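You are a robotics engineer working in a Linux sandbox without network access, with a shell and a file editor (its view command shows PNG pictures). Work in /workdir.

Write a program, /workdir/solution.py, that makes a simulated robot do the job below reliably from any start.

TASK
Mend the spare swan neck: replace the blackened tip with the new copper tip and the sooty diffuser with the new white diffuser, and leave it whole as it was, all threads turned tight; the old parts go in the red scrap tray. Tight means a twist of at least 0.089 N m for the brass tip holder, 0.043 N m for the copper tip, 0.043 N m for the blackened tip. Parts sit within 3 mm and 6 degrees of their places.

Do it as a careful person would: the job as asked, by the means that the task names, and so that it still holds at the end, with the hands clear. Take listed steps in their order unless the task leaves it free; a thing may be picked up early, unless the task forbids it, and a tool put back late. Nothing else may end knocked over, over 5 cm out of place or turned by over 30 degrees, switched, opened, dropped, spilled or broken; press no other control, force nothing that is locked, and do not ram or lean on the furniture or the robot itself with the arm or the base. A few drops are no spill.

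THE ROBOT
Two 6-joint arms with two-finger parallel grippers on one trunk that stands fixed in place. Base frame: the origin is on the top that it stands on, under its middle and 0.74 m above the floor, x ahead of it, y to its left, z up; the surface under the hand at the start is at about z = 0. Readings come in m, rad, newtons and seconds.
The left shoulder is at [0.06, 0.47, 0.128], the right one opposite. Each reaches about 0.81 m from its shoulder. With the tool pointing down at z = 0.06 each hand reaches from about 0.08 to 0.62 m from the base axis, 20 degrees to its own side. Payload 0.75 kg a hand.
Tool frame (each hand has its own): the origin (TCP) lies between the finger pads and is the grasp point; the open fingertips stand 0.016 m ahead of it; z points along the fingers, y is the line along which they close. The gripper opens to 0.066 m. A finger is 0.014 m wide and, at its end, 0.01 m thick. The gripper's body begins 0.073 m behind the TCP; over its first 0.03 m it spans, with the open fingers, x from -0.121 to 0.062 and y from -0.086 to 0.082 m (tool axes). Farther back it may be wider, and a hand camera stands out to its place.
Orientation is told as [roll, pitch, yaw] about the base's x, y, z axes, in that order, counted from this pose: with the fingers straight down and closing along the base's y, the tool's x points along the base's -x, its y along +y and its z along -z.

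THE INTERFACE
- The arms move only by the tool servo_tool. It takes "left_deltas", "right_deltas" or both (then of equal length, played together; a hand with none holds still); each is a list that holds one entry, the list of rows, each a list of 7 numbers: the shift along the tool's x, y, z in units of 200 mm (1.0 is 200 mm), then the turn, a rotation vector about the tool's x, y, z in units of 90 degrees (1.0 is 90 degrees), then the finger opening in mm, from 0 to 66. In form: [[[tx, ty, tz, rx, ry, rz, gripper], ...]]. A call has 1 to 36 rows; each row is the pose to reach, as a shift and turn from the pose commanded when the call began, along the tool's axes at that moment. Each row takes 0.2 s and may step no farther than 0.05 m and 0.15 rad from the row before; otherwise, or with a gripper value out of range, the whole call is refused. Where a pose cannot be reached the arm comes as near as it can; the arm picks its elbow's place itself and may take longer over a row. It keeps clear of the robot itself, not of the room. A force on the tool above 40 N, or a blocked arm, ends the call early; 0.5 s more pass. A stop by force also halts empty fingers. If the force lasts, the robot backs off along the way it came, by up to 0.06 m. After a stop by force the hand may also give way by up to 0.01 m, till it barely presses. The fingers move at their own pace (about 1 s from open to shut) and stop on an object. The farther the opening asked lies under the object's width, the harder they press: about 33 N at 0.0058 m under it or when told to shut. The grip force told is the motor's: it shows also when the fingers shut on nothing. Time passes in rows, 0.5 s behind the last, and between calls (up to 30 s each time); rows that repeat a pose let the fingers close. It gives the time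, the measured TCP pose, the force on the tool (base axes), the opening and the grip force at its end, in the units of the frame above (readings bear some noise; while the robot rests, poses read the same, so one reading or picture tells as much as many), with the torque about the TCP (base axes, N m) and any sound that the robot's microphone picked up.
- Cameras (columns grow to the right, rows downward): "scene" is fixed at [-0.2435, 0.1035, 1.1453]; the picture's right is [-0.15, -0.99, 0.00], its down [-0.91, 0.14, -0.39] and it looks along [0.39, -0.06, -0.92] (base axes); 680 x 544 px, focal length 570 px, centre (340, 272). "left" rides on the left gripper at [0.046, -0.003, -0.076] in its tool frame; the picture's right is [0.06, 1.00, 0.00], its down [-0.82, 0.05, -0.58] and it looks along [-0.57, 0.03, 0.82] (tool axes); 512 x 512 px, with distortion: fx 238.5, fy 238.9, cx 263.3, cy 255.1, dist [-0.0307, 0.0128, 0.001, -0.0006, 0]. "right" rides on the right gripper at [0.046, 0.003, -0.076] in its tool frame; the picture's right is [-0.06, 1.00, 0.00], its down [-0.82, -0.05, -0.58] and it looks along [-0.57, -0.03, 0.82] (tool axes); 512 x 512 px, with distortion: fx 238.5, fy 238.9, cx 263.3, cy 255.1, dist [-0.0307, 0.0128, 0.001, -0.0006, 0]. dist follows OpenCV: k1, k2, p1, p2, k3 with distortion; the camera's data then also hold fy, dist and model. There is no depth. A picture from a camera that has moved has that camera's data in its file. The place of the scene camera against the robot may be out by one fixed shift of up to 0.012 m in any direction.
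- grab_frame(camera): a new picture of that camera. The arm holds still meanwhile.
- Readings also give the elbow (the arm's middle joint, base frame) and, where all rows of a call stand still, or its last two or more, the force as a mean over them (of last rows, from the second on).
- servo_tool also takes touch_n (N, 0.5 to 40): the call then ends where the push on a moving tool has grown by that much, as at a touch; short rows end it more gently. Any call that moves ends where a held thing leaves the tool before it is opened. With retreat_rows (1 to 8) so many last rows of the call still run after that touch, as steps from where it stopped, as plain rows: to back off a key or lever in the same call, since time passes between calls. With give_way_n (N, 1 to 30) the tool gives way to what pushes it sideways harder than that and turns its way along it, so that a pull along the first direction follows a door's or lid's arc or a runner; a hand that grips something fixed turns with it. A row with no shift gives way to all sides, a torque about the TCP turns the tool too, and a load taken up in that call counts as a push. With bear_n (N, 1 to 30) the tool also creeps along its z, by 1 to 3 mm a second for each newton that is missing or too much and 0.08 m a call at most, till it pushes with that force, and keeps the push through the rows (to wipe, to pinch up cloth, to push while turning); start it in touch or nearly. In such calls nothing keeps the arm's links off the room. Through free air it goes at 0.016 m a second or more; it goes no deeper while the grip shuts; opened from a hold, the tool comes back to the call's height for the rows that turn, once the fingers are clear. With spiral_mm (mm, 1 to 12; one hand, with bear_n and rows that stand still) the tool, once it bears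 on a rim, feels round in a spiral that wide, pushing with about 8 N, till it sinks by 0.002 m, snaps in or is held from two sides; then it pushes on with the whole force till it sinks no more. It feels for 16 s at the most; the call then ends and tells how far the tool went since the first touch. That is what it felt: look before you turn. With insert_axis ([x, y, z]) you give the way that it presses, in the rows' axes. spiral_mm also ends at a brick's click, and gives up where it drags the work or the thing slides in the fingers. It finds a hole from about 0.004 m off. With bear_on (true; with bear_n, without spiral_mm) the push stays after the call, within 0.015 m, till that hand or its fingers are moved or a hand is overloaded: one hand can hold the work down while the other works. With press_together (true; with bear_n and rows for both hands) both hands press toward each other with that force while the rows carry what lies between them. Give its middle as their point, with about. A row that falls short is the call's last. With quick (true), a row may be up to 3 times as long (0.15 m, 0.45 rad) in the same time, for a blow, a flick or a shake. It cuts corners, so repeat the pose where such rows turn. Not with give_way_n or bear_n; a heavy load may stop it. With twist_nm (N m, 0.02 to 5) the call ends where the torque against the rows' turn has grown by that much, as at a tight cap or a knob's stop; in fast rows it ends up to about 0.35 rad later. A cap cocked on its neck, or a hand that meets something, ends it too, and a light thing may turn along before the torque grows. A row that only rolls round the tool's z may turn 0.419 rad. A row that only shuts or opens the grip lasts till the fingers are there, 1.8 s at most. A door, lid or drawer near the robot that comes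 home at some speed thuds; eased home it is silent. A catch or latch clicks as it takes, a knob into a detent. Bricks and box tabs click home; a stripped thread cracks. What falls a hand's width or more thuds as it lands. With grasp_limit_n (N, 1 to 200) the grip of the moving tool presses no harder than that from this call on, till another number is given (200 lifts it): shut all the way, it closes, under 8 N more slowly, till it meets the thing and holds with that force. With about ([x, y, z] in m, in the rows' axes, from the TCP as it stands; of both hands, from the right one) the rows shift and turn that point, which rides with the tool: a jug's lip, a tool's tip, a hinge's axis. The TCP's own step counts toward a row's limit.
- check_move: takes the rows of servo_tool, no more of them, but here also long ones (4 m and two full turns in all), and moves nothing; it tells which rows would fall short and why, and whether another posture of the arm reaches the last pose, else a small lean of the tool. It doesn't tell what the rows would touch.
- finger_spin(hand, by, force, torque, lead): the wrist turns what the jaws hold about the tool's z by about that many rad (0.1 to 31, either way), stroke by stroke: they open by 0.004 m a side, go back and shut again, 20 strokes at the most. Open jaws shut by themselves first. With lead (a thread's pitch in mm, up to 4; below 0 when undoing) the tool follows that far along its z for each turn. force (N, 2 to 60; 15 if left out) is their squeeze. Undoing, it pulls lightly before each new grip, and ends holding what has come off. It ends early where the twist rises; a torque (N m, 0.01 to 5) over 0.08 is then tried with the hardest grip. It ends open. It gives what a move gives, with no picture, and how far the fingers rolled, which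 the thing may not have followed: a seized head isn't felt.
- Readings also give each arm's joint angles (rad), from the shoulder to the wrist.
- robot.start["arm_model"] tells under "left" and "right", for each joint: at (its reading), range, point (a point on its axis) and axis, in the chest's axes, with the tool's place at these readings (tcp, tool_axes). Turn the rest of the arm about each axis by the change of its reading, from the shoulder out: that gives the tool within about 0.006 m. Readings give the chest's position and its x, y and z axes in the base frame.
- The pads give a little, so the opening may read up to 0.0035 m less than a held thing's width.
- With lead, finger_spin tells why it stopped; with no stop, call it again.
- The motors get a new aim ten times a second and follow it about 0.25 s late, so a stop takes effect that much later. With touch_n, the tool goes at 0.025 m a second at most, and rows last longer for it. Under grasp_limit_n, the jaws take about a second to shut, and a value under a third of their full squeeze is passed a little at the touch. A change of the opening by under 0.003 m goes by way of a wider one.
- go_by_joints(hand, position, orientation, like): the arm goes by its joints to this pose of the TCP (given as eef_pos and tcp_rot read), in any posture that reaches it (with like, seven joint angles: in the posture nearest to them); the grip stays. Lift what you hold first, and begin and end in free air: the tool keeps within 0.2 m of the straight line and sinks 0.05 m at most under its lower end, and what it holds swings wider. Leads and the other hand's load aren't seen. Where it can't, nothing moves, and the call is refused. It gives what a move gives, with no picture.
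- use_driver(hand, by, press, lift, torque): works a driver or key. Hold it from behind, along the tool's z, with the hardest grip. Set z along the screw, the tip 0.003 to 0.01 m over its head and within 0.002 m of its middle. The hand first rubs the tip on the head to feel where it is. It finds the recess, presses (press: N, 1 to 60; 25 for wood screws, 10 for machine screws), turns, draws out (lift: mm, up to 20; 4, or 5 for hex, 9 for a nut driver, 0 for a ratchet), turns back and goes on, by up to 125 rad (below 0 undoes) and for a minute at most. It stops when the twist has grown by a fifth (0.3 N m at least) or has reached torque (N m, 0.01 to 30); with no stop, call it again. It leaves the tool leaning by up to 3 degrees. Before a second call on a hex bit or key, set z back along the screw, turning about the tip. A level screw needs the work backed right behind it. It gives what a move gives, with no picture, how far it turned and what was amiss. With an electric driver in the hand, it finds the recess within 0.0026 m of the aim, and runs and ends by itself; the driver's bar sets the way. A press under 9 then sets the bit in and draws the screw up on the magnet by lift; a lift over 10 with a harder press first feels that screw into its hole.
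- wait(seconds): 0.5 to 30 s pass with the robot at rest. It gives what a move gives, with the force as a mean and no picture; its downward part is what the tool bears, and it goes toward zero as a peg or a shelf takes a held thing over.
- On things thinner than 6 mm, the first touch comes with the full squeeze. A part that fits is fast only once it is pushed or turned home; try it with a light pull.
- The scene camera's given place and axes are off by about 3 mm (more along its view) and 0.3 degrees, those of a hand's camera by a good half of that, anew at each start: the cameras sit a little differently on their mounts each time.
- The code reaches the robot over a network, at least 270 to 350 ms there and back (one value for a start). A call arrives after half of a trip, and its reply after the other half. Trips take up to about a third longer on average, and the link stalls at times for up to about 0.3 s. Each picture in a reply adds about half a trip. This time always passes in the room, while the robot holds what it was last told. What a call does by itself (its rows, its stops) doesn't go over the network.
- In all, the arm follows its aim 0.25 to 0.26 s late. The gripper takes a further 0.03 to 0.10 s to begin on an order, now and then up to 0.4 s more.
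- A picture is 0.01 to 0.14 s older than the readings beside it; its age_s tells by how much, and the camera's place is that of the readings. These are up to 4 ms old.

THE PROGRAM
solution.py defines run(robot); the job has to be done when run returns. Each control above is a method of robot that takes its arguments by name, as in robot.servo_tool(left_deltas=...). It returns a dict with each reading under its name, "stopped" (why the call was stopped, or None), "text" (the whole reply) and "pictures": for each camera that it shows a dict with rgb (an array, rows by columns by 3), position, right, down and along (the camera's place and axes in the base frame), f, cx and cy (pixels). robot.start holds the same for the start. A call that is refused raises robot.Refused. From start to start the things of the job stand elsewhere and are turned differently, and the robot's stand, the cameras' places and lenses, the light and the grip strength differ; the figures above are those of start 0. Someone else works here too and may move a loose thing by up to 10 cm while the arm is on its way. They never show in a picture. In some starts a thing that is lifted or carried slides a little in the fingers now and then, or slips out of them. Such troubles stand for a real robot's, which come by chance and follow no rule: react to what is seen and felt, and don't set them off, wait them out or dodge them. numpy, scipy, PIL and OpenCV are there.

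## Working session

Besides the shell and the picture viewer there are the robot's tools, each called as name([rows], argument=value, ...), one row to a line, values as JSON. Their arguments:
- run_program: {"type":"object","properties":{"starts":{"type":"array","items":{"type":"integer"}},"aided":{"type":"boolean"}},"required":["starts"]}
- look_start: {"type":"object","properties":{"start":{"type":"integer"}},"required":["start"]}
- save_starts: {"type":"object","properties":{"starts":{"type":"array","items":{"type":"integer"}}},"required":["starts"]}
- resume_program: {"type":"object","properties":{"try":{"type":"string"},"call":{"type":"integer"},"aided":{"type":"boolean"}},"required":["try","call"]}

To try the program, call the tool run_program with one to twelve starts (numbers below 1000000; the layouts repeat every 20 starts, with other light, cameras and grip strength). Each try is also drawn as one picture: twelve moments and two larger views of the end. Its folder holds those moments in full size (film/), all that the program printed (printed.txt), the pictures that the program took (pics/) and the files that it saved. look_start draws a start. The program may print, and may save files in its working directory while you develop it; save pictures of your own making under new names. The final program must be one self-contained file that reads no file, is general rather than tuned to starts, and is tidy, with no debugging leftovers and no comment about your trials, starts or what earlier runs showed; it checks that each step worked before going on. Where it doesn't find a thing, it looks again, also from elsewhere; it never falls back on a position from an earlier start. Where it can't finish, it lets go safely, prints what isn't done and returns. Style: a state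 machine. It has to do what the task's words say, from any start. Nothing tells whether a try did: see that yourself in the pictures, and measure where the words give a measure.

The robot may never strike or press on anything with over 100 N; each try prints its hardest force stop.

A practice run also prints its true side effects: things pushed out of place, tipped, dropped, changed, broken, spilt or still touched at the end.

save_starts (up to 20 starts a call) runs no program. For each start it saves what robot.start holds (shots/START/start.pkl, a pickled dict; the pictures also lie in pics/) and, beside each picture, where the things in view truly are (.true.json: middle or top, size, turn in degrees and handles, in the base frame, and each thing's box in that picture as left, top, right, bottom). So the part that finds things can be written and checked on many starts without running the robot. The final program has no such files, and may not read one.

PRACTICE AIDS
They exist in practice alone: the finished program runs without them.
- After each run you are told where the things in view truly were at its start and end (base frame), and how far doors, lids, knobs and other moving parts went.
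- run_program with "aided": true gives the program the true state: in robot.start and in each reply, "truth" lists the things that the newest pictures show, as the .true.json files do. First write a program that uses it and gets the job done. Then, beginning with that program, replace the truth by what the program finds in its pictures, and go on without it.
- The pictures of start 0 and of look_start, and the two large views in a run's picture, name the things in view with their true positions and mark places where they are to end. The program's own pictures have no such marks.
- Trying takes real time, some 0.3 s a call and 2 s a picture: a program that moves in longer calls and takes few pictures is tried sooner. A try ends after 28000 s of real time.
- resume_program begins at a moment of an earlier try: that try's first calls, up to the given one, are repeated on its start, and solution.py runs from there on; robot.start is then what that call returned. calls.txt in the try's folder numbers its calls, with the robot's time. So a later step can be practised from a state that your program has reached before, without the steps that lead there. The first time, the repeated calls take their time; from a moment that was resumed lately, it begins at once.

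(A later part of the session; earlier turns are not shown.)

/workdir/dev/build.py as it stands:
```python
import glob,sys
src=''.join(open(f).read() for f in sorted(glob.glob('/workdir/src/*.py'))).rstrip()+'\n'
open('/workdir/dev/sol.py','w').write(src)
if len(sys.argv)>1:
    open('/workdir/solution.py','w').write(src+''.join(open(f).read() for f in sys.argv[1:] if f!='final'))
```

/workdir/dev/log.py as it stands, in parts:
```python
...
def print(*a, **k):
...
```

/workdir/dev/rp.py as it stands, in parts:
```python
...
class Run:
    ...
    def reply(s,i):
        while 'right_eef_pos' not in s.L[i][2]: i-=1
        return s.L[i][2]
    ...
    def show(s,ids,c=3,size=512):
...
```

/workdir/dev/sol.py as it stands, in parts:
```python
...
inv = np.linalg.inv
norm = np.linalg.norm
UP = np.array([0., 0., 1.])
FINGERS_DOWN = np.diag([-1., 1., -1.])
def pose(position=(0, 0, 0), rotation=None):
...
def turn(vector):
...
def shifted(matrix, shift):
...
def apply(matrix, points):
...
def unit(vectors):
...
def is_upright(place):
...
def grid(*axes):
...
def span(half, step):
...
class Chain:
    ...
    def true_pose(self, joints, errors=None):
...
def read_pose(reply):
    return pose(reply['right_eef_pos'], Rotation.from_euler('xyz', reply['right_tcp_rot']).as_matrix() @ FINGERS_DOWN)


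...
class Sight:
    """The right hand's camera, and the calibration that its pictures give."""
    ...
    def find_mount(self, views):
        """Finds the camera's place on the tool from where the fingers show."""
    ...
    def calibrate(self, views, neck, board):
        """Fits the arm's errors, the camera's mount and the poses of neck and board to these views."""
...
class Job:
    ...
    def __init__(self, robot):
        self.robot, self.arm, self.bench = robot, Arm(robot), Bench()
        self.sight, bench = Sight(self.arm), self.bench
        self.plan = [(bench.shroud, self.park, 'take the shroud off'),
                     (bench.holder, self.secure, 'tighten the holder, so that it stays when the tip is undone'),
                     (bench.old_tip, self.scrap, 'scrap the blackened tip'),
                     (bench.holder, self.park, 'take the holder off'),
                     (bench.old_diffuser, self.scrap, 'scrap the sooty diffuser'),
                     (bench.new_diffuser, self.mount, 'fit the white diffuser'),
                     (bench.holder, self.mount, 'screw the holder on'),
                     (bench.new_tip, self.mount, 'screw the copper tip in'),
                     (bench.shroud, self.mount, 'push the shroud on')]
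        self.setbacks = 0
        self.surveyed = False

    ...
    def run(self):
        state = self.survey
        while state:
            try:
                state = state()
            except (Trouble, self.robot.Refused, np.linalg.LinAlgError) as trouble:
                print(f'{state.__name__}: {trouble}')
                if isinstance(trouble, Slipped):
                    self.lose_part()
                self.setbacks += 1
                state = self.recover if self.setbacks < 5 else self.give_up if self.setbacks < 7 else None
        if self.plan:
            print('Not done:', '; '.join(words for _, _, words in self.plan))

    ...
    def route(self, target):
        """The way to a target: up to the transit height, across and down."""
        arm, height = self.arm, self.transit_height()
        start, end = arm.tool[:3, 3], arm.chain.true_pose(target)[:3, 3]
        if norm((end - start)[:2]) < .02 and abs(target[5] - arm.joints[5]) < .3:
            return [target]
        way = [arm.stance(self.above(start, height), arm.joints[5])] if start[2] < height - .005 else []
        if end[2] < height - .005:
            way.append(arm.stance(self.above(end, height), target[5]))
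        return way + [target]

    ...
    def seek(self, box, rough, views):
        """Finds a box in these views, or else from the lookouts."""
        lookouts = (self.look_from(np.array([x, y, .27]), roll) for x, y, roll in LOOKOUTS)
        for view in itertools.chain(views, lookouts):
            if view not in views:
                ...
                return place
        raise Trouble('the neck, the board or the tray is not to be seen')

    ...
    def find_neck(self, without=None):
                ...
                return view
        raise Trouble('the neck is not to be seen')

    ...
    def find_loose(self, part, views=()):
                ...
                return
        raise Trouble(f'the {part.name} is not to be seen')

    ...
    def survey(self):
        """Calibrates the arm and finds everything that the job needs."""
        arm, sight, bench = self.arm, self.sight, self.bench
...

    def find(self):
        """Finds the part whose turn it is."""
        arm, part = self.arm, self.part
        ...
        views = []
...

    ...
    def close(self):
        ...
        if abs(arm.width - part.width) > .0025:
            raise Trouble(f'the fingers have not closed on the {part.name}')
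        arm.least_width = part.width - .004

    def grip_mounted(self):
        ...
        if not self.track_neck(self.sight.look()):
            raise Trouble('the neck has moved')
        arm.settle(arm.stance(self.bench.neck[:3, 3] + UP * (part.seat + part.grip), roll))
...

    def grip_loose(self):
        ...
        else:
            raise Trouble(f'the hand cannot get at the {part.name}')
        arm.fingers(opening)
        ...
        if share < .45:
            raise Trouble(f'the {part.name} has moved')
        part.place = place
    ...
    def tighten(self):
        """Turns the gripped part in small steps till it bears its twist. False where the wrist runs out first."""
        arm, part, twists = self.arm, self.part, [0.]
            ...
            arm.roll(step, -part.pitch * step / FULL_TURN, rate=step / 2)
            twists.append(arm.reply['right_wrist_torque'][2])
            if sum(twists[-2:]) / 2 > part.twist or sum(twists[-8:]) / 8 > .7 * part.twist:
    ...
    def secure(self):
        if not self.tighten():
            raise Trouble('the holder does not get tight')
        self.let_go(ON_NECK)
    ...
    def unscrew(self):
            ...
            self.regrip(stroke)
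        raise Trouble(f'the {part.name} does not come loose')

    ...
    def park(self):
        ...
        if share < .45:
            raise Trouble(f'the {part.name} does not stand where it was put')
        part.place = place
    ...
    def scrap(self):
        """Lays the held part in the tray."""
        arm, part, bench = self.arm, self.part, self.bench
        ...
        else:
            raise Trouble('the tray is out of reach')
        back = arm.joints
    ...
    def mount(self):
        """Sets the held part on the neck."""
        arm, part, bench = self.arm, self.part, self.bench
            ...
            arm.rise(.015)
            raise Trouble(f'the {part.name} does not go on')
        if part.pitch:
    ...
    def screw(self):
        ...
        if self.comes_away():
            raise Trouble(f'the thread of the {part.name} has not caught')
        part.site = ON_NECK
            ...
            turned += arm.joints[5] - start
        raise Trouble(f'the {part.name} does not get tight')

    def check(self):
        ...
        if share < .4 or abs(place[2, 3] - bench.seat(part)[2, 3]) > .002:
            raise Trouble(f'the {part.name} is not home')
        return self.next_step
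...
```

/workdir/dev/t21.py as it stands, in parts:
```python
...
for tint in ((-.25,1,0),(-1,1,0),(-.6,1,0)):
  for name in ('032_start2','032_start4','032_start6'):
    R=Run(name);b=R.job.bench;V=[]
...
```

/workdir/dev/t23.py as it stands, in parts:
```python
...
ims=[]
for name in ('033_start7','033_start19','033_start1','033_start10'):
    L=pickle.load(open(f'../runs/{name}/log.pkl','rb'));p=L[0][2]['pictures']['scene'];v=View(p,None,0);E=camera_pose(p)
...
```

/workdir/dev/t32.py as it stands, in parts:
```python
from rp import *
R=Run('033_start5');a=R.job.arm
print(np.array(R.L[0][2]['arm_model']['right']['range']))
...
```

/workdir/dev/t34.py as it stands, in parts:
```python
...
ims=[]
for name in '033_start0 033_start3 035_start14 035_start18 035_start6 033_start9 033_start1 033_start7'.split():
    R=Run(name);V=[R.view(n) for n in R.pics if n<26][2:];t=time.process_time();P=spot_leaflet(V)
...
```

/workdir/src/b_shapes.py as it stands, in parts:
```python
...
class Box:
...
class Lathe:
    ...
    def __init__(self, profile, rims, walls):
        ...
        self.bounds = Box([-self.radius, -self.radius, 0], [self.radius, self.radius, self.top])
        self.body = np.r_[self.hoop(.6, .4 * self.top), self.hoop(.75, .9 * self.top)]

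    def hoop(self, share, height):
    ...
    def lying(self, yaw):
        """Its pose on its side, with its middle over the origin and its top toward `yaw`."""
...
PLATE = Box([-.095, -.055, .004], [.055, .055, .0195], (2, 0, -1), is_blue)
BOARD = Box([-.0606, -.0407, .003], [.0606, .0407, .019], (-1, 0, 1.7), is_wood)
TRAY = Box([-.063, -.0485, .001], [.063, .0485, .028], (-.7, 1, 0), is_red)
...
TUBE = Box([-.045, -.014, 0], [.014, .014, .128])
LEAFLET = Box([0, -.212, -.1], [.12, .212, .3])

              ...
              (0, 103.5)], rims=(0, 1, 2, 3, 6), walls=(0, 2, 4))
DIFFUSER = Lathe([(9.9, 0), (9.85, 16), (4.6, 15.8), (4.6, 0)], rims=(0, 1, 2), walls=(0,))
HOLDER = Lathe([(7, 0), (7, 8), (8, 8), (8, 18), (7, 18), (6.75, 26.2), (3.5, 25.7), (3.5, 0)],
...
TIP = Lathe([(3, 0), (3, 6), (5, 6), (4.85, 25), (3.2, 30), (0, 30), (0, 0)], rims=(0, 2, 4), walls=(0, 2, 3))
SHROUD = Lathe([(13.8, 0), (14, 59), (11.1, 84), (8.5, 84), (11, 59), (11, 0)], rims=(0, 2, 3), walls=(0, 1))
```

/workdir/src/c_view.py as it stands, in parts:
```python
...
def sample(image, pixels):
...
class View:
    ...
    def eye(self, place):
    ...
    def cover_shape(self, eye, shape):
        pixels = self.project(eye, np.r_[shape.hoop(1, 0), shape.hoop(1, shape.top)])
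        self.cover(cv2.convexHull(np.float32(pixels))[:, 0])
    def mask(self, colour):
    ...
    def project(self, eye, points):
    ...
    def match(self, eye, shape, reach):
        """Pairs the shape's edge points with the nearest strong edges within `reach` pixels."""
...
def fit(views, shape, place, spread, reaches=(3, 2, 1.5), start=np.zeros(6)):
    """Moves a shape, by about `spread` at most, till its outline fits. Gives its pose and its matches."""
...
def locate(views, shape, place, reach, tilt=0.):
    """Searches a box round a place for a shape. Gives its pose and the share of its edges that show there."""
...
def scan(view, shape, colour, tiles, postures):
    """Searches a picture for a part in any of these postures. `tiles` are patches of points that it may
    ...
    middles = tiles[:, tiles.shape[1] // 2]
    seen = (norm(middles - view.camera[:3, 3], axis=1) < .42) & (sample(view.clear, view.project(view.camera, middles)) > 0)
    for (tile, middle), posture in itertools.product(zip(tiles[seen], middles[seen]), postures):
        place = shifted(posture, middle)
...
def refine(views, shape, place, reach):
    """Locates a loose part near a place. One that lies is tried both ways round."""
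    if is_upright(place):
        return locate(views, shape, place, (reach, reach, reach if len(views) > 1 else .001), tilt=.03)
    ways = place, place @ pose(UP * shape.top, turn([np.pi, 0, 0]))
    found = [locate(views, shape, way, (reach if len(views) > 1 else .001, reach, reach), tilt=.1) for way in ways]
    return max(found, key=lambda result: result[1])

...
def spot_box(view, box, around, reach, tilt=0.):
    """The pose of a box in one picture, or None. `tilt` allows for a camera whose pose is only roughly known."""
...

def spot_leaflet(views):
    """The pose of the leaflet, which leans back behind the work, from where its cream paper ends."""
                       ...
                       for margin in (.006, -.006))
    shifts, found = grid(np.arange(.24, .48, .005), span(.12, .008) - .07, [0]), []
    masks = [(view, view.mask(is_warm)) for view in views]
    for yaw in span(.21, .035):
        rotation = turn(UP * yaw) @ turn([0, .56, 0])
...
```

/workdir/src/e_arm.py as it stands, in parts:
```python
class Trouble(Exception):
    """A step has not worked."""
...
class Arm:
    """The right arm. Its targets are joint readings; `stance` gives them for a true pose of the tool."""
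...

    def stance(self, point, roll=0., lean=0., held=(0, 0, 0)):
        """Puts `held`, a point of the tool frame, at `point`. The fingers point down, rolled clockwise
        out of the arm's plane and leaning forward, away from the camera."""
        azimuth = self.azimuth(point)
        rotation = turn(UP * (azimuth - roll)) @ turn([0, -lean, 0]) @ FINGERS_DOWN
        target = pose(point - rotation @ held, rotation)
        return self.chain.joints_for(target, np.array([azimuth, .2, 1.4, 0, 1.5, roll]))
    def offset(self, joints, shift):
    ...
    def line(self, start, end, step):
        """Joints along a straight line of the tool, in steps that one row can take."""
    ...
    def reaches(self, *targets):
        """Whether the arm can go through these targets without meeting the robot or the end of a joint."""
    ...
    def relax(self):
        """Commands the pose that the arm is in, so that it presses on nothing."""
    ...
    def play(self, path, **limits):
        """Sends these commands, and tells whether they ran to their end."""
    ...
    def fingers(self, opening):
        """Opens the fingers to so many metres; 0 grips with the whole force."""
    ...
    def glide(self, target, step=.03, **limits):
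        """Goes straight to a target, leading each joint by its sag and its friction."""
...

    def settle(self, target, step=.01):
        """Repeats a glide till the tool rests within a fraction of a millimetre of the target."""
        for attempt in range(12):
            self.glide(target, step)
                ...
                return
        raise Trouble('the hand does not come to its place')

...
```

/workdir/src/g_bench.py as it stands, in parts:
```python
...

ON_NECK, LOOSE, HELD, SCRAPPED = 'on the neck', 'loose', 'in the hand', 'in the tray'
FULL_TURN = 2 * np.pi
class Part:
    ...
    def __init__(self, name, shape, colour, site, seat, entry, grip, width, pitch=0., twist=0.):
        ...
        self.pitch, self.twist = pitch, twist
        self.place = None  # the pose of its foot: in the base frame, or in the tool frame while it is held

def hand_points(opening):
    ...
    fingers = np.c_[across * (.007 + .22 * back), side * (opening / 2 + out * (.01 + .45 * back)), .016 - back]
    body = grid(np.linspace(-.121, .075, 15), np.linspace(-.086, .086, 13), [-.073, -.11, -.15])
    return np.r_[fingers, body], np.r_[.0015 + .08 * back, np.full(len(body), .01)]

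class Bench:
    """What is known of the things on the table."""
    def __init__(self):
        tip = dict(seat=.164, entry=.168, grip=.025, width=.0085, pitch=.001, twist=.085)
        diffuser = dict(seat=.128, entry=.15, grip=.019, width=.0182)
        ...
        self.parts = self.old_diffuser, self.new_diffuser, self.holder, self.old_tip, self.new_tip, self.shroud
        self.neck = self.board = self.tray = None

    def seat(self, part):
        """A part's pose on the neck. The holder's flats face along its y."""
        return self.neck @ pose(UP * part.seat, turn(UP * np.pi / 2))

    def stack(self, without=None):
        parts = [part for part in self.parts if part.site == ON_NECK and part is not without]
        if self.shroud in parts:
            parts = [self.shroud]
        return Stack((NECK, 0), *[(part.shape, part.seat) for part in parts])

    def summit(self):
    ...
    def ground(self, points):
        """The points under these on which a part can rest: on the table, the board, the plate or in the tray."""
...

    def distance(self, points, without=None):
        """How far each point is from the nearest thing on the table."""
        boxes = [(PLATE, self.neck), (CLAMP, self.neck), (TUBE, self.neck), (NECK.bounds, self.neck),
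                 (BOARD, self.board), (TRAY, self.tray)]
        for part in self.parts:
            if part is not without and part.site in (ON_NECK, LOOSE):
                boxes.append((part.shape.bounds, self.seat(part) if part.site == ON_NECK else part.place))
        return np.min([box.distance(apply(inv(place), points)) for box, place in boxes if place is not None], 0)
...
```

View /workdir/v/m.png

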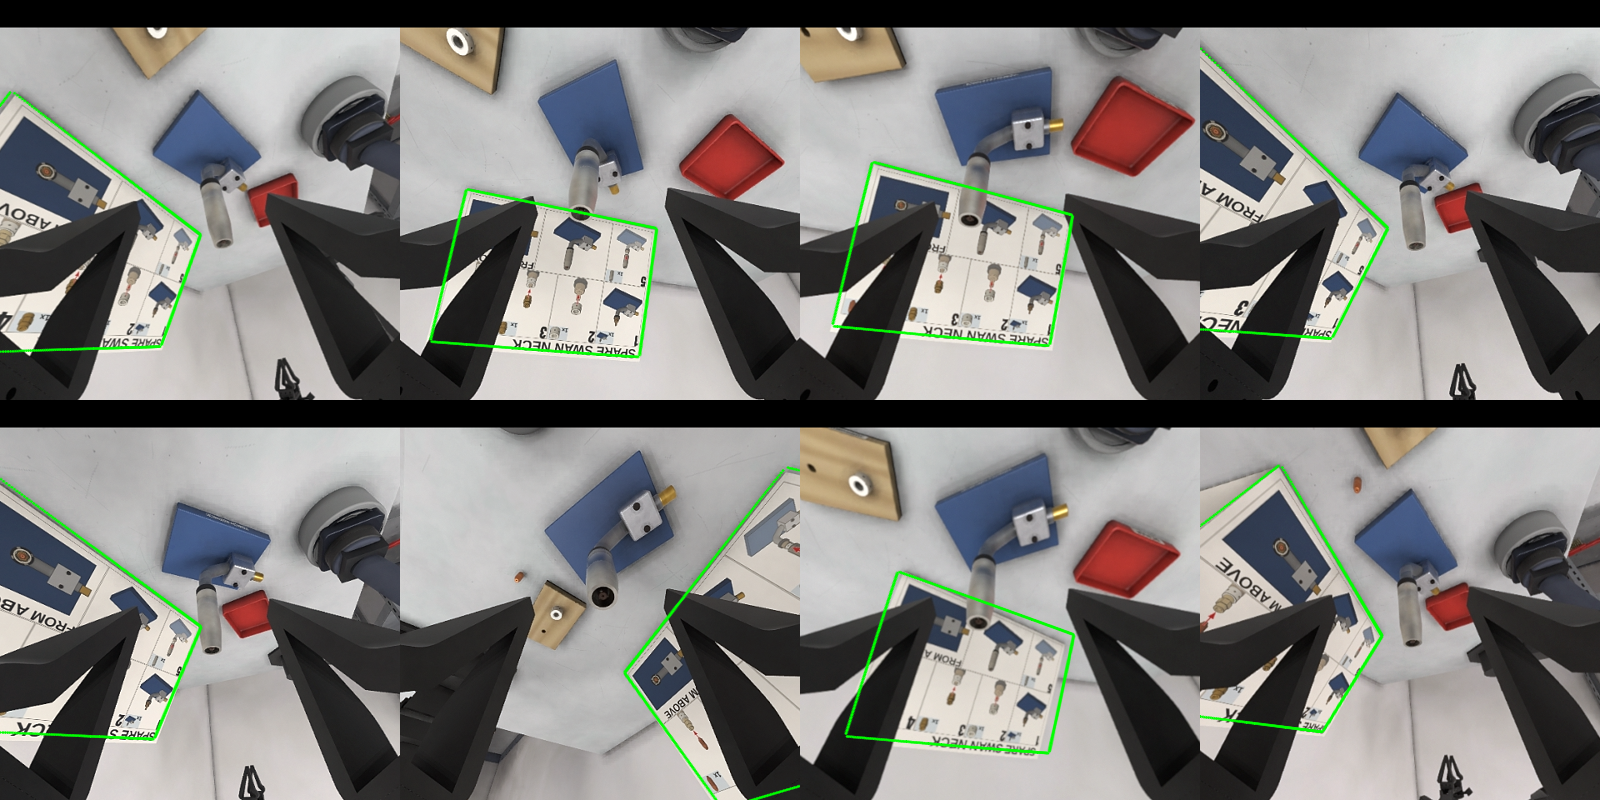

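```bash
cd /workdir && cp src/h_job.py dev/h_job_old.txt && python3 - <<'E'
def sub(path, *pairs):
    s=open(path).read()
    for a,b in pairs:
        assert s.count(a)==1,(path,a,s.count(a))
        s=s.replace(a,b)
    open(path,'w').write(s)
sub('src/c_view.py',
 ("for yaw in span(.21, .035):","for yaw in span(.35, .035):"),
 ("np.arange(.24, .48, .005), span(.12, .008) - .07","np.arange(.25, .45, .005), span(.12, .008) - .06"),
 ("np.r_[shape.hoop(1, 0), shape.hoop(1, shape.top)])","shape.hull)"),
 ('''    if is_upright(place):
        return locate(views, shape, place, (reach, reach, reach if len(views) > 1 else .001), tilt=.03)
    ways = place, place @ pose(UP * shape.top, turn([np.pi, 0, 0]))
    found = [locate(views, shape, way, (reach if len(views) > 1 else .001, reach, reach), tilt=.1) for way in ways]
''','''    depth = .006 if len(views) > 1 else .001
    if is_upright(place):
        return locate(views, shape, place, (reach, reach, depth), tilt=.03)
    ways = place, place @ pose(UP * shape.top, turn([np.pi, 0, 0]))
    found = [locate(views, shape, way, (depth, reach, max(reach, shape.top / 5)), tilt=.1) for way in ways]
'''),
 ('''    seen = (norm(middles - view.camera[:3, 3], axis=1) < .42) & (sample(view.clear, view.project(view.camera, middles)) > 0)
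''','''    seen = norm(middles - view.camera[:3, 3], axis=1) < .42
'''))
sub('src/b_shapes.py',
 ("LEAFLET = Box([0, -.212, -.1], [.12, .212, .3])","LEAFLET = Box([0, -.212, -.05], [.3, .212, .3])"),
 ('''        self.body = np.r_''','''        self.hull = np.r_[self.hoop(1, 0), self.hoop(1, self.top)]
        self.body = np.r_'''))
sub('src/e_arm.py',
 ('''    def stance(self, point, roll=0., lean=0., held=(0, 0, 0)):
        """Puts `held`, a point of the tool frame, at `point`. The fingers point down, rolled clockwise
        out of the arm's plane and leaning forward, away from the camera."""
        azimuth = self.azimuth(point)
        rotation = turn(UP * (azimuth - roll)) @ turn([0, -lean, 0]) @ FINGERS_DOWN
''','''    def stance(self, point, roll=0., lean=0., held=(0, 0, 0), bank=0.):
        """Puts `held`, a point of the tool frame, at `point`. The fingers point down, rolled clockwise out
        of the arm's plane, leaning forward (away from the camera) and banked to one side."""
        azimuth = self.azimuth(point)
        rotation = turn(UP * (azimuth - roll)) @ turn([bank, 0, 0]) @ turn([0, -lean, 0]) @ FINGERS_DOWN
'''))
sub('src/g_bench.py',
 ("ON_NECK, LOOSE, HELD, SCRAPPED = 'on the neck', 'loose', 'in the hand', 'in the tray'","ON_NECK, LOOSE, HELD, LOST, SCRAPPED = 'on the neck', 'loose', 'in the hand', 'lost', 'in the tray'"),
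 ('''        self.place = None  # the pose''','''        self.level = seat  # the height of its foot while it is on the neck
        self.place = None  # the pose'''),
 ('''    body = grid(np.linspace(-.121, .075, 15), np.linspace(-.086, .086, 13), [-.073, -.11, -.15])
''','''    body = np.concatenate([grid(np.linspace(-.121, front, 15), np.linspace(-.086, .086, 13), [depth])
                           for front, depth in ((.062, -.073), (.075, -.11), (.075, -.15))])
'''),
 ("np.full(len(body), .01)","np.full(len(body), .008)"),
 ("twist=.085","twist=.1"),
 ("self.neck = self.board = self.tray = None","self.neck = self.board = self.tray = self.leaflet = None\n        self.scrap_area = 0.  # how much of the tray's floor the old parts cover"),
 ('''    def seat(self, part):
        """A part's pose on the neck. The holder's flats face along its y."""
        return self.neck @ pose(UP * part.seat, turn(UP * np.pi / 2))

    def stack(self, without=None):
        parts = [part for part in self.parts if part.site == ON_NECK and part is not without]
''','''    def place(self, part):
        """The pose of a part that is not in the hand. The holder's flats face along its y."""
        return self.neck @ pose(UP * part.level, turn(UP * np.pi / 2)) if part.site == ON_NECK else part.place

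    def stack(self):
        parts = [part for part in self.parts if part.site == ON_NECK]
'''),
 ("(part.shape, part.seat)","(part.shape, part.level)"),
 ("(BOARD, self.board), (TRAY, self.tray)]","(BOARD, self.board), (TRAY, self.tray), (LEAFLET, self.leaflet)]"),
 ("self.seat(part) if part.site == ON_NECK else part.place))","self.place(part)))"),
 ('''    def distance(self, points, without=None):
        """How far each''','''    def tiles(self):
        """Patches of all the points that a part may rest on, in front of the leaflet and beside it."""
        middles = grid(np.arange(-.025, .6, .05), np.arange(-.725, .3, .05), [0])
        middles = middles[LEAFLET.distance(apply(inv(self.leaflet), middles)) > -.005]
        return self.ground(middles[:, None] + grid(span(.025, .0025), span(.025, .0025), [0]))

    def distance(self, points, without=None):
        """How far each'''))
E
cat > src/h_job.py <<'E'
# --------------------------------------------------------------------------------------------- job

TRANSIT = .215  # fingertips and loads travel at this height, over everything that stands on the table
OPEN = .066
PATIENCE = 6  # setbacks that one step may have
LOOKOUTS = [(.16, -.19, 1.3), (.23, -.15, 1.2), (.16, -.27, -1.3), (.25, -.36, .6), (.27, -.5, 0), (.2, -.08, -1.3),
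            (.4, -.45, 1.5), (.4, -.45, -1.5), (.15, -.02, 0), (.2, -.6, 1.3)]
PARKING = grid([.27, .24], [-.42, -.45, -.48, -.51, -.54, -.57], [0])
TURNING = np.array([.4, -.5, 0])  # where a fallen part is laid, to be taken at a slant and stood up
SLANT, SLANT_ROLL = .9, -2.


class Job:
    """The state machine. Each state is a method that does one thing, checks it and returns the next state."""

    def __init__(self, robot):
        self.robot, self.arm, self.bench = robot, Arm(robot), Bench()
        self.sight, bench = Sight(self.arm), self.bench
        self.plan = [(bench.shroud, self.park, 'take the shroud off'),
                     (bench.holder, self.secure, 'tighten the holder, so that it stays when the tip is undone'),
                     (bench.old_tip, self.scrap, 'scrap the blackened tip'),
                     (bench.holder, self.park, 'take the holder off'),
                     (bench.old_diffuser, self.scrap, 'scrap the sooty diffuser'),
                     (bench.new_diffuser, self.mount, 'fit the white diffuser'),
                     (bench.holder, self.mount, 'screw the holder on'),
                     (bench.new_tip, self.mount, 'screw the copper tip in'),
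                     (bench.shroud, self.mount, 'push the shroud on')]
        self.part, self.goal, _ = self.plan[0]
        self.setbacks = 0
        self.surveyed = False

    def run(self):
        state = self.survey
        while state:
            try:
                state = state()
            except (Trouble, self.robot.Refused, np.linalg.LinAlgError) as trouble:
                print(f'{state.__name__}: {trouble}')
                if isinstance(trouble, Slipped):
                    self.let_slip()
                self.setbacks += 1
                state = self.recover if self.setbacks <= PATIENCE + 3 else None
        if self.plan:
            print('Not done:', '; '.join(words for _, _, words in self.plan))

    # ---- moves

    def transit_height(self):
        clear = max(TRANSIT, self.bench.summit() + .015) if self.surveyed else TRANSIT
        return clear + max(.016, self.part.place[2, 3] if self.part.site == HELD else 0)

    def above(self, point, height):
        """The point at this height that is the nearest within easy reach."""
        shoulder = self.arm.chain.shoulder
        outward = (point - shoulder) * [1, 1, 0]
        reach = np.clip(norm(outward), .19, .65 if height < .16 else .5)
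        return shoulder * [1, 1, 0] + unit(outward) * reach + UP * height

    def route(self, target):
        """The way to a target: up to the transit height, across and down."""
        arm, height = self.arm, self.transit_height()
        start, end = arm.tool[:3, 3], arm.chain.true_pose(target)[:3, 3]
        if norm((end - start)[:2]) < .02 and abs(target[5] - arm.joints[5]) < .3:
            return [target]
        way = [arm.stance(self.above(start, height), arm.joints[5])] if start[2] < height - .005 else []
        if end[2] < height - .005:
            way.append(arm.stance(self.above(end, height), target[5]))
        return way + [target]

    def travel(self, target):
        for joints in self.route(target):
            sinks = self.arm.chain.true_pose(joints)[2, 3] < self.arm.tool[2, 3] - .05
            self.arm.glide(joints, .012 if sinks and self.part.site == HELD else .03)

    def room_along(self, targets, opening):
        """The least room that the hand has on a way through these targets."""
        path = targets[:1] + [joints for leg in zip(targets, targets[1:]) for joints in self.arm.line(*leg, .02)]
        return min(self.bench.room(self.arm.chain.true_pose(joints), opening, self.part) for joints in path)

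    def lower(self, target, spare=.005):
        """Sinks slowly to a little beyond the target, so that it presses lightly on what it meets.
        Gives how far above the target it stands."""
        arm = self.arm
        arm.glide(arm.offset(target, -UP * spare), .001, touch_n=20)
        return arm.tool[2, 3] - arm.chain.true_pose(target)[2, 3]

    def upright_lean(self):
        """The lean of the fingers at which the held part is upright."""
        return np.arctan2(-self.part.place[0, 2], -self.part.place[2, 2])

    def carrying(self, point, roll, tipped=0.):
        """The stance that has the held part's foot at a point, upright or tipped by an angle."""
        return self.arm.stance(point, roll, self.upright_lean() + tipped, self.part.place[:3, 3])

    def close(self):
        part, arm = self.part, self.arm
        arm.fingers(0)
        if abs(arm.width - part.width) > .0028:
            raise Trouble(f'the fingers have not closed on the {part.name}')
        arm.least_width = part.width - .004

    def regrip(self, angle):
        self.arm.fingers(self.part.width + .02)
        self.arm.roll(angle, rate=.4)
        self.close()

    def let_go(self, site):
        part, arm = self.part, self.arm
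        arm.relax()
        if part.site == HELD:
            part.place = arm.tool @ part.place
        part.site = site
        arm.fingers(part.width + (.011 if site == SCRAPPED else .02))

    def let_slip(self):
        self.arm.least_width = 0.
        if self.part.site == HELD:
            self.part.site, self.part.place = LOST, self.arm.tool @ self.part.place

    def comes_away(self):
        """Pulls lightly at the gripped part, and tells whether it follows."""
        arm = self.arm
        command, start = arm.command, arm.tool[2, 3]
        arm.glide(arm.offset(arm.joints, UP * .006), .001)
        if arm.tool[2, 3] - start > .004:
            return True
        arm.play([command] * 2)
        return False

    def tighten(self):
        """Turns the gripped part in small steps till it bears its twist. False where the wrist runs out first."""
        arm, part, twists = self.arm, self.part, [0.]
        while arm.joints[5] < 2.8:
            step = 0. if twists[-1] > part.twist else .05 if twists[-1] > .04 else .14
            arm.roll(step, -part.pitch * step / FULL_TURN, rate=.07)
            twists.append(arm.reply['right_wrist_torque'][2])
            if min(twists[-2:]) > part.twist or sum(twists[-10:]) / 10 > .8 * part.twist:
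                return True
        return False

    # ---- looks

    def look(self):
        """Takes a picture. A held part is measured in it, and then left out of account."""
        view, part = self.sight.look(), self.part
        if part.site == HELD:
            place, share = locate([view], part.shape, view.tool @ part.place, (.002, 0, .012))
            if share > .4:
                part.place = inv(view.tool) @ place
            view.cover_shape(view.eye(view.tool @ part.place), part.shape)
        return view

    def look_from(self, point, roll=0., lean=0.):
        self.travel(self.arm.stance(point, roll, lean))
        return self.look()

    def lookouts(self):
        return (self.look_from(np.array([x, y, .27]), roll) for x, y, roll in LOOKOUTS)

    def seek(self, box, rough, views):
        """Finds a box near a place: in these views, or else from the lookouts, whose views are added."""
        reach, tilt = (.13, 0) if self.surveyed else (.22, .1)
        for view in itertools.chain(list(views), self.lookouts()):
            if view not in views:
                views.append(view)
            place = spot_box(view, box, rough * [1, 1, 0], reach, tilt)
            if place is not None:
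                return place
        raise Trouble('the neck, the board or the tray is not to be seen')

    def find_neck(self, roll, height):
        """Looks down on the neck from this height, and seeks it anew if its plate is not where it was."""
        bench = self.bench
        for _ in range(3):
            view = self.look_from(bench.neck[:3, 3] * [1, 1, 0] + UP * height, roll)
            plate, share = refit_box(view, PLATE, bench.neck)
            if share > .6:
                bench.neck = plate
                return view
            bench.neck = self.seek(PLATE, bench.neck[:3, 3], [view])
        raise Trouble('the neck is not to be seen')

    def track_neck(self):
        """Measures the place of the neck's axis from close by."""
        view, bench = self.look(), self.bench
        place, share = locate([view], bench.stack(), bench.neck, (.006, .006, 0))
        plate, plate_share = refit_box(view, PLATE, place)
        if share < .33 or plate_share < .5 or norm((plate - place)[:3, 3]) > .0028:
            raise Trouble('the neck has moved')
        bench.neck = pose(place[:3, 3], plate[:3, :3])

    def shows_on_neck(self):
        """Looks from two sides whether the part is on the neck, and measures its level."""
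        part, bench = self.part, self.bench
        views = [self.find_neck(roll, part.entry + part.shape.top + .025) for roll in (1.2, -1.2)]
        middle, half = (part.entry + part.seat) / 2, (part.entry - part.seat) / 2
        place, share = locate(views, part.shape, shifted(bench.neck, UP * middle), (.002, .002, half + .003))
        if share > .45:
            part.level = place[2, 3] - bench.neck[2, 3]
        return share > .45

    def look_at_tray(self):
        """Finds the tray, and measures how much of its floor is covered."""
        tray = self.bench.tray[:3, 3]
        point = np.array([np.clip(tray[0] + .03, .2, .24), min(tray[1] - .15, .03), .25])
        views = [self.look_from(point, self.arm.azimuth(point) - np.arctan2(*(tray - point)[1::-1]), .6)]
        self.bench.tray = self.seek(TRAY, tray, views)
        return covered_area(views[-1], self.bench.tray)

    def has_reached_tray(self):
        area = self.look_at_tray()
        grown, self.bench.scrap_area = area - self.bench.scrap_area, area
        return grown > .0001

    def candidates(self, part, view, postures):
        """Poses at which a picture seems to show a loose part, the likeliest first."""
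        bench = self.bench
        board = spot_box(view, BOARD, bench.board[:3, 3] * [1, 1, 0], .12)
        if board is not None and norm((board - bench.board)[:2, 3]) > .004:
            bench.board = pose(np.r_[board[:2, 3], bench.board[2, 3]], board[:3, :3])
        tiles = bench.tiles()
        found = [result for some in postures for result in scan(view, part.shape, part.colour, tiles, some)]
        return [place for place, share in sorted(found, key=lambda result: -result[1]) if share > .52]

    def confirm(self, place):
        """Looks closely from two sides whether the part is at this place, and measures its pose."""
        arm, part, views = self.arm, self.part, []
        middle = apply(place, UP * part.shape.top / 2)
        for height in (.14, .19, .24, .28):
            stances = [arm.stance(self.above(middle, height), roll) for roll in (1., -1.)]
            if self.room_along([arm.offset(stances[0], UP * .1), *stances], OPEN) > .01:
                break
        self.travel(stances[0])
        views.append(self.look())
        arm.glide(stances[1])
        views.append(self.look())
        place, share = refine(views, part.shape, place, .008)
        if share > .5:
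            part.site, part.place = LOOSE, place
        return share > .5

    def search(self):
        """Searches the table for the part, standing or lying: first round its last place, then everywhere."""
        part, tried = self.part, []
        postures = [np.eye(4)], [part.shape.lying(yaw) for yaw in np.arange(15) * np.pi / 15]
        last = self.above(np.minimum(part.place[:3, 3], [.3, -.05, 0]), .26)
        for view in itertools.chain((self.look_from(last, roll) for roll in (1.2, -1.2)), self.lookouts()):
            for place in self.candidates(part, view, postures)[:2]:
                if all(norm((place - other)[:3, 3]) > .012 or place[:3, 2] @ other[:3, 2] < .8 for other in tried):
                    tried.append(place)
                    if self.confirm(place):
                        return
        raise Trouble(f'the {part.name} is not to be seen')

    # ---- grips

    def rolls(self, near):
        """Rolls of the hand for gripping the upright part, the nearest first. The holder is taken by its flats."""
        place, rolls = self.bench.place(self.part), span(2.7, .3)
        if self.part is self.bench.holder:
            flat = (self.arm.azimuth(place[:3, 3]) - np.arctan2(place[1, 0], place[0, 0])) % (np.pi / 3)
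            rolls = flat + np.arange(-3, 3) * np.pi / 3
        return sorted((roll for roll in rolls if abs(roll) < 2.85), key=lambda roll: abs(roll - near))

    def standing_grips(self):
        """Stances that take the standing part, each with its drawback."""
        part = self.part
        heights = [part.grip, part.grip + .013] if part.shape is TIP else [part.grip]
        for roll, lean, aside, height in grid(self.rolls(0), [0, -.2, -.35], [0, .004, -.004], heights):
            cost = abs(roll) - 25 * lean + 1500 * abs(aside) + 1000 * (height - part.grip)
            yield cost, self.arm.stance(apply(part.place, UP * height), roll, lean, (aside, 0, 0))

    def lying_grips(self):
        """Stances that take the lying part: at a slant from its top end, or else from above."""
        arm, part, shape = self.arm, self.part, self.part.shape

        def stance(along, heading, lean, bank=0.):
            point = apply(part.place, UP * along) + UP * (.017 - shape.radius + .03 * abs(bank))
            roll = (arm.azimuth(point) - np.arctan2(heading[1], heading[0]) + np.pi) % FULL_TURN - np.pi
            return arm.stance(point, np.clip(roll, -2.95, 2.95), lean, bank=bank)

        if self.goal != self.scrap:
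            yield 0, stance(max(part.grip - .005, .026), -part.place[:3, 2], SLANT)
        banks = [0, .25, -.25] if shape is SHROUD else [0]
        for way, share, lean, bank in grid([1, -1], [.5, .25, .65], [0, .3, -.3], banks):
            cost = 5 + 8 * abs(share - .5) + 5 * abs(lean) + 15 * abs(bank)
            yield cost, stance(share * shape.top, way * part.place[:3, 2], lean, bank)

    def choose_grip(self, opening):
        """The best stance for taking the loose part that the arm reaches, and one that hovers over it."""
        arm, part, options = self.arm, self.part, []
        top = apply(part.place, part.shape.hull)[:, 2].max()
        for cost, grip in self.standing_grips() if is_upright(part.place) else self.lying_grips():
            tool = arm.chain.true_pose(grip)
            room = self.bench.room(tool, opening, part)
            if room > -.005 and grip[4] > .35 and abs(grip[5]) < 3:
                options.append((cost + (20 - 5000 * room if room < -.0005 else 0), grip, top + .026 - tool[2, 3]))
        for _, grip, rise in sorted(options, key=lambda option: option[0]):
            hover = arm.offset(grip, UP * rise)
            way = [*self.route(hover), grip]
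            if self.room_along(way[-3:], opening) > -.005 and arm.reaches(*way):
                return grip, hover
        raise Trouble(f'the hand cannot get at the {part.name}')

    # ---- states

    def survey(self):
        """Calibrates the arm and finds everything that the job needs."""
        arm, sight, bench = self.arm, self.sight, self.bench
        arm.fingers(.012)
        narrow = next(self.lookouts())
        arm.fingers(OPEN)
        views = [self.look()]
        sight.find_mount([narrow, *views])
        views = [self.look()]
        neck = self.seek(PLATE, np.array([.2, -.1, 0]), views)
        board = self.seek(BOARD, np.array([.15, -.25, 0]), views)
        for place, height, roll, lean, back in ((neck, .26, 2.3, 0, 0), (neck, .26, 1.2, .3, .07), (neck, .26, 0, 0, 0),
                                                (neck, .26, -2.3, 0, 0), (neck, .26, -1.2, .3, .07),
                                                (neck, .25, 0, .4, .12), (board, .25, 0, -.3, -.07)):
            heading = turn(UP * (arm.azimuth(place[:3, 3]) - roll))[:, 0]
            views.append(self.look_from(self.above(place[:3, 3] - back * heading, height), roll, lean))
        low = .16 if norm((neck - board)[:2, 3]) > .14 else .25
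        for roll in (1.5, -1.5):
            arm.glide(arm.stance(self.above(board[:3, 3], low), roll))
            views.append(self.look())
        bench.neck, bench.board = sight.calibrate(views, neck, board)
        bench.leaflet = spot_leaflet(views)
        trays = [spot_box(view, TRAY, np.array([.15, .15, 0]), .15) for view in views]
        trays = [place for place in trays if place is not None] or [self.seek(TRAY, np.array([.15, .15, 0]), [])]
        bench.tray = min(trays, key=lambda place: sum(norm((place - other)[:2, 3]) for other in trays))
        for part in (bench.new_diffuser, bench.new_tip):
            found = (place for view in views[::-1] for place in self.candidates(part, view, [[np.eye(4)]]))
            part.place = next(found, bench.board)
        self.surveyed, self.setbacks = True, 0
        return self.find

    def find(self):
        """Finds the part whose turn it is."""
        part = self.part
        if self.setbacks > PATIENCE:
            return self.withdraw
        self.arm.fingers(.05)
        if part.site == LOST or part.site == ON_NECK and self.setbacks:
            if self.shows_on_neck():
                part.site = ON_NECK
            elif part.site == LOST and self.goal == self.scrap and self.has_reached_tray():
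                part.site = SCRAPPED
                return self.next_step
        if part.site == ON_NECK:
            return self.grip_mounted
        if part.site == LOST or not self.confirm(part.place):
            self.search()
        return self.grip_loose

    def grip_mounted(self):
        arm, part, bench = self.arm, self.part, self.bench
        self.find_neck(0, self.transit_height())
        roll = self.rolls(0 if self.goal == self.secure or not part.pitch else 2.4 if part.shape is TIP else 2.1)[0]
        arm.fingers(part.width + .022)
        arm.glide(arm.stance(bench.neck[:3, 3] * [1, 1, 0] + UP * (bench.summit() + .022), roll))
        self.track_neck()
        arm.settle(arm.stance(bench.neck[:3, 3] + UP * (part.level + part.grip), roll))
        self.close()
        return self.secure if self.goal == self.secure else self.unscrew if part.pitch else self.lift

    def grip_loose(self):
        arm, part = self.arm, self.part
        opening = part.width + .016
        grip, hover = self.choose_grip(opening)
        arm.fingers(opening)
        self.travel(hover)
        reach = (.004, .004, 0) if is_upright(part.place) else (0, .004, .004)
        place, share = locate([self.look()], part.shape, part.place, reach)
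        if share < .4:
            raise Trouble(f'the {part.name} has moved')
        shift, part.place = (place - part.place)[:3, 3], place
        arm.settle(arm.offset(grip, shift), strict=False)
        self.close()
        return self.lift

    def secure(self):
        if not self.tighten():
            raise Trouble('the holder does not get tight')
        self.let_go(ON_NECK)
        return self.next_step

    def unscrew(self):
        arm, part = self.arm, self.part
        stroke = FULL_TURN * (3 / 4 if part.shape is TIP else 2 / 3)
        rise = part.pitch * stroke / FULL_TURN
        while part.level < part.entry + 3 * part.pitch:
            arm.roll(-stroke, rise)
            part.level += rise
            if part.level > part.entry - .1 * part.pitch and self.comes_away():
                return self.lift
            self.regrip(stroke)
        raise Trouble(f'the {part.name} does not come loose')

    def lift(self):
        """Lifts the gripped part clear, and sees how it sits in the fingers."""
        arm, part, bench = self.arm, self.part, self.bench
        mounted = part.site == ON_NECK
        held = pose([0, 0, part.grip], FINGERS_DOWN) if mounted else inv(arm.tool) @ part.place
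        part.site, part.place = HELD, held
        part.place = pose(held[:3, 3] * [1, 0, 1], turn([0, self.upright_lean(), 0]) @ FINGERS_DOWN)
        arm.rise(.014, .002)
        arm.rise(max(bench.summit() + .012 - (arm.tool @ part.place)[2, 3], .005) if mounted else .012)
        self.look()
        return self.deliver

    def deliver(self):
        """A part that is to go on the neck but sits badly in the fingers is first put down and taken anew."""
        foot = self.part.place[:3, 3]
        askew = abs(self.upright_lean()) > .04 or abs(foot[0]) > .002 or not -.004 < foot[2] - self.part.grip < .007
        return self.park if askew and self.goal == self.mount else self.goal

    def park(self):
        """Stands the held part on a free spot of the table. One that lies across the fingers is laid down
        the right way round to be taken at a slant."""
        arm, part, bench = self.arm, self.part, self.bench
        if abs(self.upright_lean()) > 1:
            tipped = -np.sign(self.upright_lean()) * np.pi / 2
            spot, roll = bench.ground(TURNING[None])[0] + UP * part.shape.radius, SLANT_ROLL + np.pi * (tipped < 0)
        else:
            spots = bench.ground(PARKING)
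            spot, roll, tipped = spots[np.minimum(bench.distance(spots), .1).argmax()], 0., 0.
        self.travel(self.carrying(spot + UP * .02, roll, tipped))
        self.look()
        arm.settle(self.carrying(spot + UP * .005, roll, tipped), strict=False)
        self.lower(self.carrying(spot, roll, tipped))
        self.let_go(LOOSE)
        arm.rise(apply(part.place, part.shape.hull)[:, 2].max() + .03 - arm.tool[2, 3])
        if tipped:
            return self.find
        place, share = locate([self.look()], part.shape, part.place, (.004, .004, 0))
        if share < .4:
            raise Trouble(f'the {part.name} does not stand where it was put')
        part.place = place
        return self.next_step if self.goal == self.park else self.find

    def scrap(self):
        """Lays the held part in the tray."""
        arm, part, bench = self.arm, self.part, self.bench
        bench.scrap_area = self.look_at_tray()
        along = bench.tray[:3, 0] * np.sign(bench.tray[1, 0])
        spot = bench.tray[:3, 3] + along * (.018 if part.shape is TIP else -.02) + UP * .004
        points = np.r_[apply(part.place, part.shape.hull), grid([-.007, .007], [0], [.016])]
        for lean, roll in grid([.5, .35, .65, .2, .8], [0, -.3, -.6]):
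            down = arm.stance(spot, roll, lean, apply(part.place, UP * part.shape.top / 3))
            down = arm.offset(down, UP * (spot[2] - apply(arm.chain.true_pose(down), points)[:, 2].min()))
            over = arm.offset(down, UP * .12)
            if self.room_along([arm.joints, over, arm.offset(down, UP * .04)], part.width) > 0 and arm.reaches(over, down):
                break
        else:
            raise Trouble('the tray is out of reach')
        back = arm.joints
        arm.glide(over)
        view = self.look()
        around = spot + grid(span(.02, .005), span(.02, .005), [0])
        if sample(view.mask(is_red), view.project(view.camera, around)).mean() < .6:
            arm.glide(back)
            raise Trouble('the tray has moved')
        arm.glide(arm.offset(down, UP * .012), .012)
        self.lower(down, .009)
        self.let_go(LOST)
        arm.glide(over)
        arm.glide(back)
        if not self.has_reached_tray():
            raise Trouble(f'the {part.name} does not show in the tray')
        part.site = SCRAPPED
        return self.next_step

    def mount(self):
        """Sets the held part on the neck."""
        arm, part, bench = self.arm, self.part, self.bench
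        roll = -2.7 if part.pitch else 0.

        def at(level):
            return self.carrying(bench.neck[:3, 3] + UP * level, roll)

        self.find_neck(roll, self.transit_height())
        for level in [bench.summit() + .012] + [part.entry + .004] * (part is not bench.shroud):
            arm.settle(at(level))
            self.track_neck()
        if self.deliver() != self.mount:
            return self.park
        arm.settle(at(part.entry + .003), .004)
        part.level = part.entry if part.pitch else part.seat + .02 * (part is bench.shroud)
        if self.lower(at(part.level)) > .003:
            raise Trouble(f'the {part.name} does not go on')
        part.site = ON_NECK
        if part.pitch:
            return self.screw
        if part is bench.shroud:
            arm.glide(at(part.seat - .005), .001, touch_n=35)
        part.level = part.seat
        self.let_go(ON_NECK)
        return self.check

    def screw(self):
        arm, part = self.arm, self.part
        turned = 2.7 - arm.joints[5]
        arm.roll(turned, twist_nm=.12)
        arm.relax()
        if self.comes_away():
            part.site = HELD
            raise Trouble(f'the thread of the {part.name} has not caught')
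        while turned < 6.5 * FULL_TURN:
            self.regrip(-np.pi / 3 * np.floor((arm.joints[5] + 2.8) / (np.pi / 3)))
            start = arm.joints[5]
            quick = min(2.7 - start, 3.3 * FULL_TURN - turned)
            ran = quick <= 0 or arm.roll(quick, -part.pitch * quick / FULL_TURN, twist_nm=.12)
            if (not ran or start + quick < 2.69) and self.tighten():
                self.let_go(ON_NECK)
                return self.check
            turned += arm.joints[5] - start
        raise Trouble(f'the {part.name} does not get tight')

    def check(self):
        """Measures whether the part is home."""
        part = self.part
        if not self.shows_on_neck() or abs(part.level - part.seat) > .002:
            raise Trouble(f'the {part.name} is not home')
        part.level = part.seat
        return self.next_step

    def next_step(self):
        print('Done:', self.plan.pop(0)[2])
        if not self.plan:
            return self.withdraw
        (self.part, self.goal, _), self.setbacks = self.plan[0], 0
        return self.find

    def recover(self):
        """Gets the hand clear and takes the step up again. Every other time, and when giving up, a held
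        part is first put down."""
        arm, part = self.arm, self.part
        arm.relax()
        if part.site != HELD:
            arm.fingers(min(max(arm.width, part.width) + .012, OPEN))
        arm.rise(.02, .004)
        if arm.tool[2, 3] < .15:
            arm.glide(arm.offset(arm.joints, self.above(arm.tool[:3, 3], .15) - arm.tool[:3, 3]), .015)
        if part.site == HELD:
            return self.deliver if self.setbacks % 2 and self.setbacks <= PATIENCE else self.park
        return self.survey if not self.surveyed and self.setbacks <= PATIENCE else self.find

    def withdraw(self):
        self.arm.fingers(.05)
        self.travel(self.arm.stance(np.array([.3, -.4, .28])))


def run(robot):
    Job(robot).run()
E
python3 - <<'E'
def sub(path, *pairs):
    s=open(path).read()
    for a,b in pairs:
        assert s.count(a)==1,(path,a,s.count(a))
        s=s.replace(a,b)
    open(path,'w').write(s)
sub('/workdir/src/e_arm.py',
('''    def settle(self, target, step=.01):
        """Repeats a glide till the tool rests within a fraction of a millimetre of the target."""
        for attempt in range(12):''','''    def settle(self, target, step=.01, strict=True):
        """Repeats a glide till the tool rests within a fraction of a millimetre of the target. Unless
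        `strict`, some millimetres will do where it comes no nearer."""
        for attempt in range(12 if strict else 5):'''),
('''        raise Trouble('the hand does not come to its place')''','''        if strict or norm(miss) > .005:
            raise Trouble('the hand does not come to its place')'''))
sub('/workdir/src/c_view.py',
('''def spot_leaflet(views):''','''def refit_box(view, box, place):
    """Follows a box that has shifted a little at most. Gives its pose and the share of its edges that show."""
    place, (match,) = fit([view], box, place, [.002, .002, 0, 0, 0, .1], (5, 3, 2))
    return place, match.share(view.eye(place))


def covered_area(view, tray):
    """How much of the tray's inside does not look red, in square metres."""
    cell = .001
    pixels = view.project(view.eye(tray), grid(span(.055, cell), span(.04, cell), [.016]))
    return (sample(view.clear, pixels) - sample(view.mask(is_red), pixels)).sum() * cell ** 2


def spot_leaflet(views):'''))
E
cd /workdir; python3 dev/build.py; cd dev; cat > t35.py <<'E'
from rp import *
for name in ('033_start5','033_start0','033_start9','033_start7','033_start10','032_start4','032_start6'):
    R=Run(name);ids=[i for i in R.pics if R.reply(i)['right_eef_pos'][1]>-.07 and i>60 and R.reply(i)['right_eef_pos'][2]>.24 and abs(R.reply(i)['right_tcp_rot'][0])+abs(R.reply(i)['right_tcp_rot'][1])>.3][:4]
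    o=[]
    for i in ids:
        v=R.view(i);P=spot_box(v,TRAY,R.job.bench.tray[:3,3]*[1,1,0],.13);o.append((i,round(covered_area(v,P)*1e6)))
    print(name,o)
    for who,ns,cams,sh,P,share,mount in R.F:
        if who=='check':
            b=R.job.bench;part={'TIP':b.new_tip,'HOLDER':b.holder,'DIFFUSER':b.new_diffuser}[sh[0]];V=[R.view(n) for n in ns]
            N=refit_box(V[1],PLATE,pose(np.r_[P[:2,3],b.neck[2,3]],b.neck[:3,:3]))[0]
            o=[]
            for p in (b.new_diffuser,b.holder,b.new_tip,b.shroud):
                m,h=(p.entry+p.seat)/2,(p.entry-p.seat)/2;Q,s=locate(V,p.shape,shifted(N,UP*m),(.002,.002,h+.003));o.append('%s %.1f %.2f'%(p.name[:5],(Q[2,3]-N[2,3]-p.seat)*1e3,s))
            print('   ',sh,o)
E
python3 t35.py
```

```text
033_start5 [(102, 0), (111, 167), (185, 159), (194, 652)]
    ['DIFFUSER'] ['white -0.3 0.60', 'tip h 3.7 0.25', 'coppe -2.6 0.14', 'shrou -3.3 0.21']
    ['HOLDER'] ['white -0.4 0.51', 'tip h -0.8 0.79', 'coppe -0.7 0.28', 'shrou 0.5 0.21']
    ['TIP'] ['white -0.7 0.49', 'tip h -0.1 0.61', 'coppe -0.2 0.83', 'shrou 21.0 0.27']
033_start0 [(118, 0), (127, 194), (200, 185), (209, 656)]
    ['DIFFUSER'] ['white -0.2 0.63', 'tip h -2.5 0.17', 'coppe -2.5 0.09', 'shrou -2.7 0.20']
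033_start9 [(100, 21), (109, 185), (180, 183), (189, 693)]
033_start7 [(117, 188), (193, 188), (202, 571)]
    ['DIFFUSER'] ['white -0.3 0.70', 'tip h -3.3 0.20', 'coppe -2.4 0.09', 'shrou -2.5 0.23']
    ['HOLDER'] ['white 2.2 0.59', 'tip h -1.2 0.83', 'coppe -1.6 0.37', 'shrou 0.7 0.22']
    ['TIP'] ['white 0.5 0.59', 'tip h 1.6 0.48', 'coppe 0.0 0.81', 'shrou -2.5 0.32']
033_start10 [(112, 4), (121, 180), (188, 180), (197, 664)]
032_start4 [(102, 0), (111, 169), (181, 151)]
032_start6 [(104, 0), (113, 182), (181, 181), (190, 610)]
    ['DIFFUSER'] ['white -0.7 0.67', 'tip h -1.5 0.12', 'coppe -2.9 0.08', 'shrou -2.0 0.22']
    ['HOLDER'] ['white -0.4 0.61', 'tip h -1.3 0.83', 'coppe -1.8 0.31', 'shrou -2.1 0.25']
    ['TIP'] ['white -0.2 0.66', 'tip h 0.6 0.53', 'coppe -0.5 0.86', 'shrou -4.7 0.31']
```

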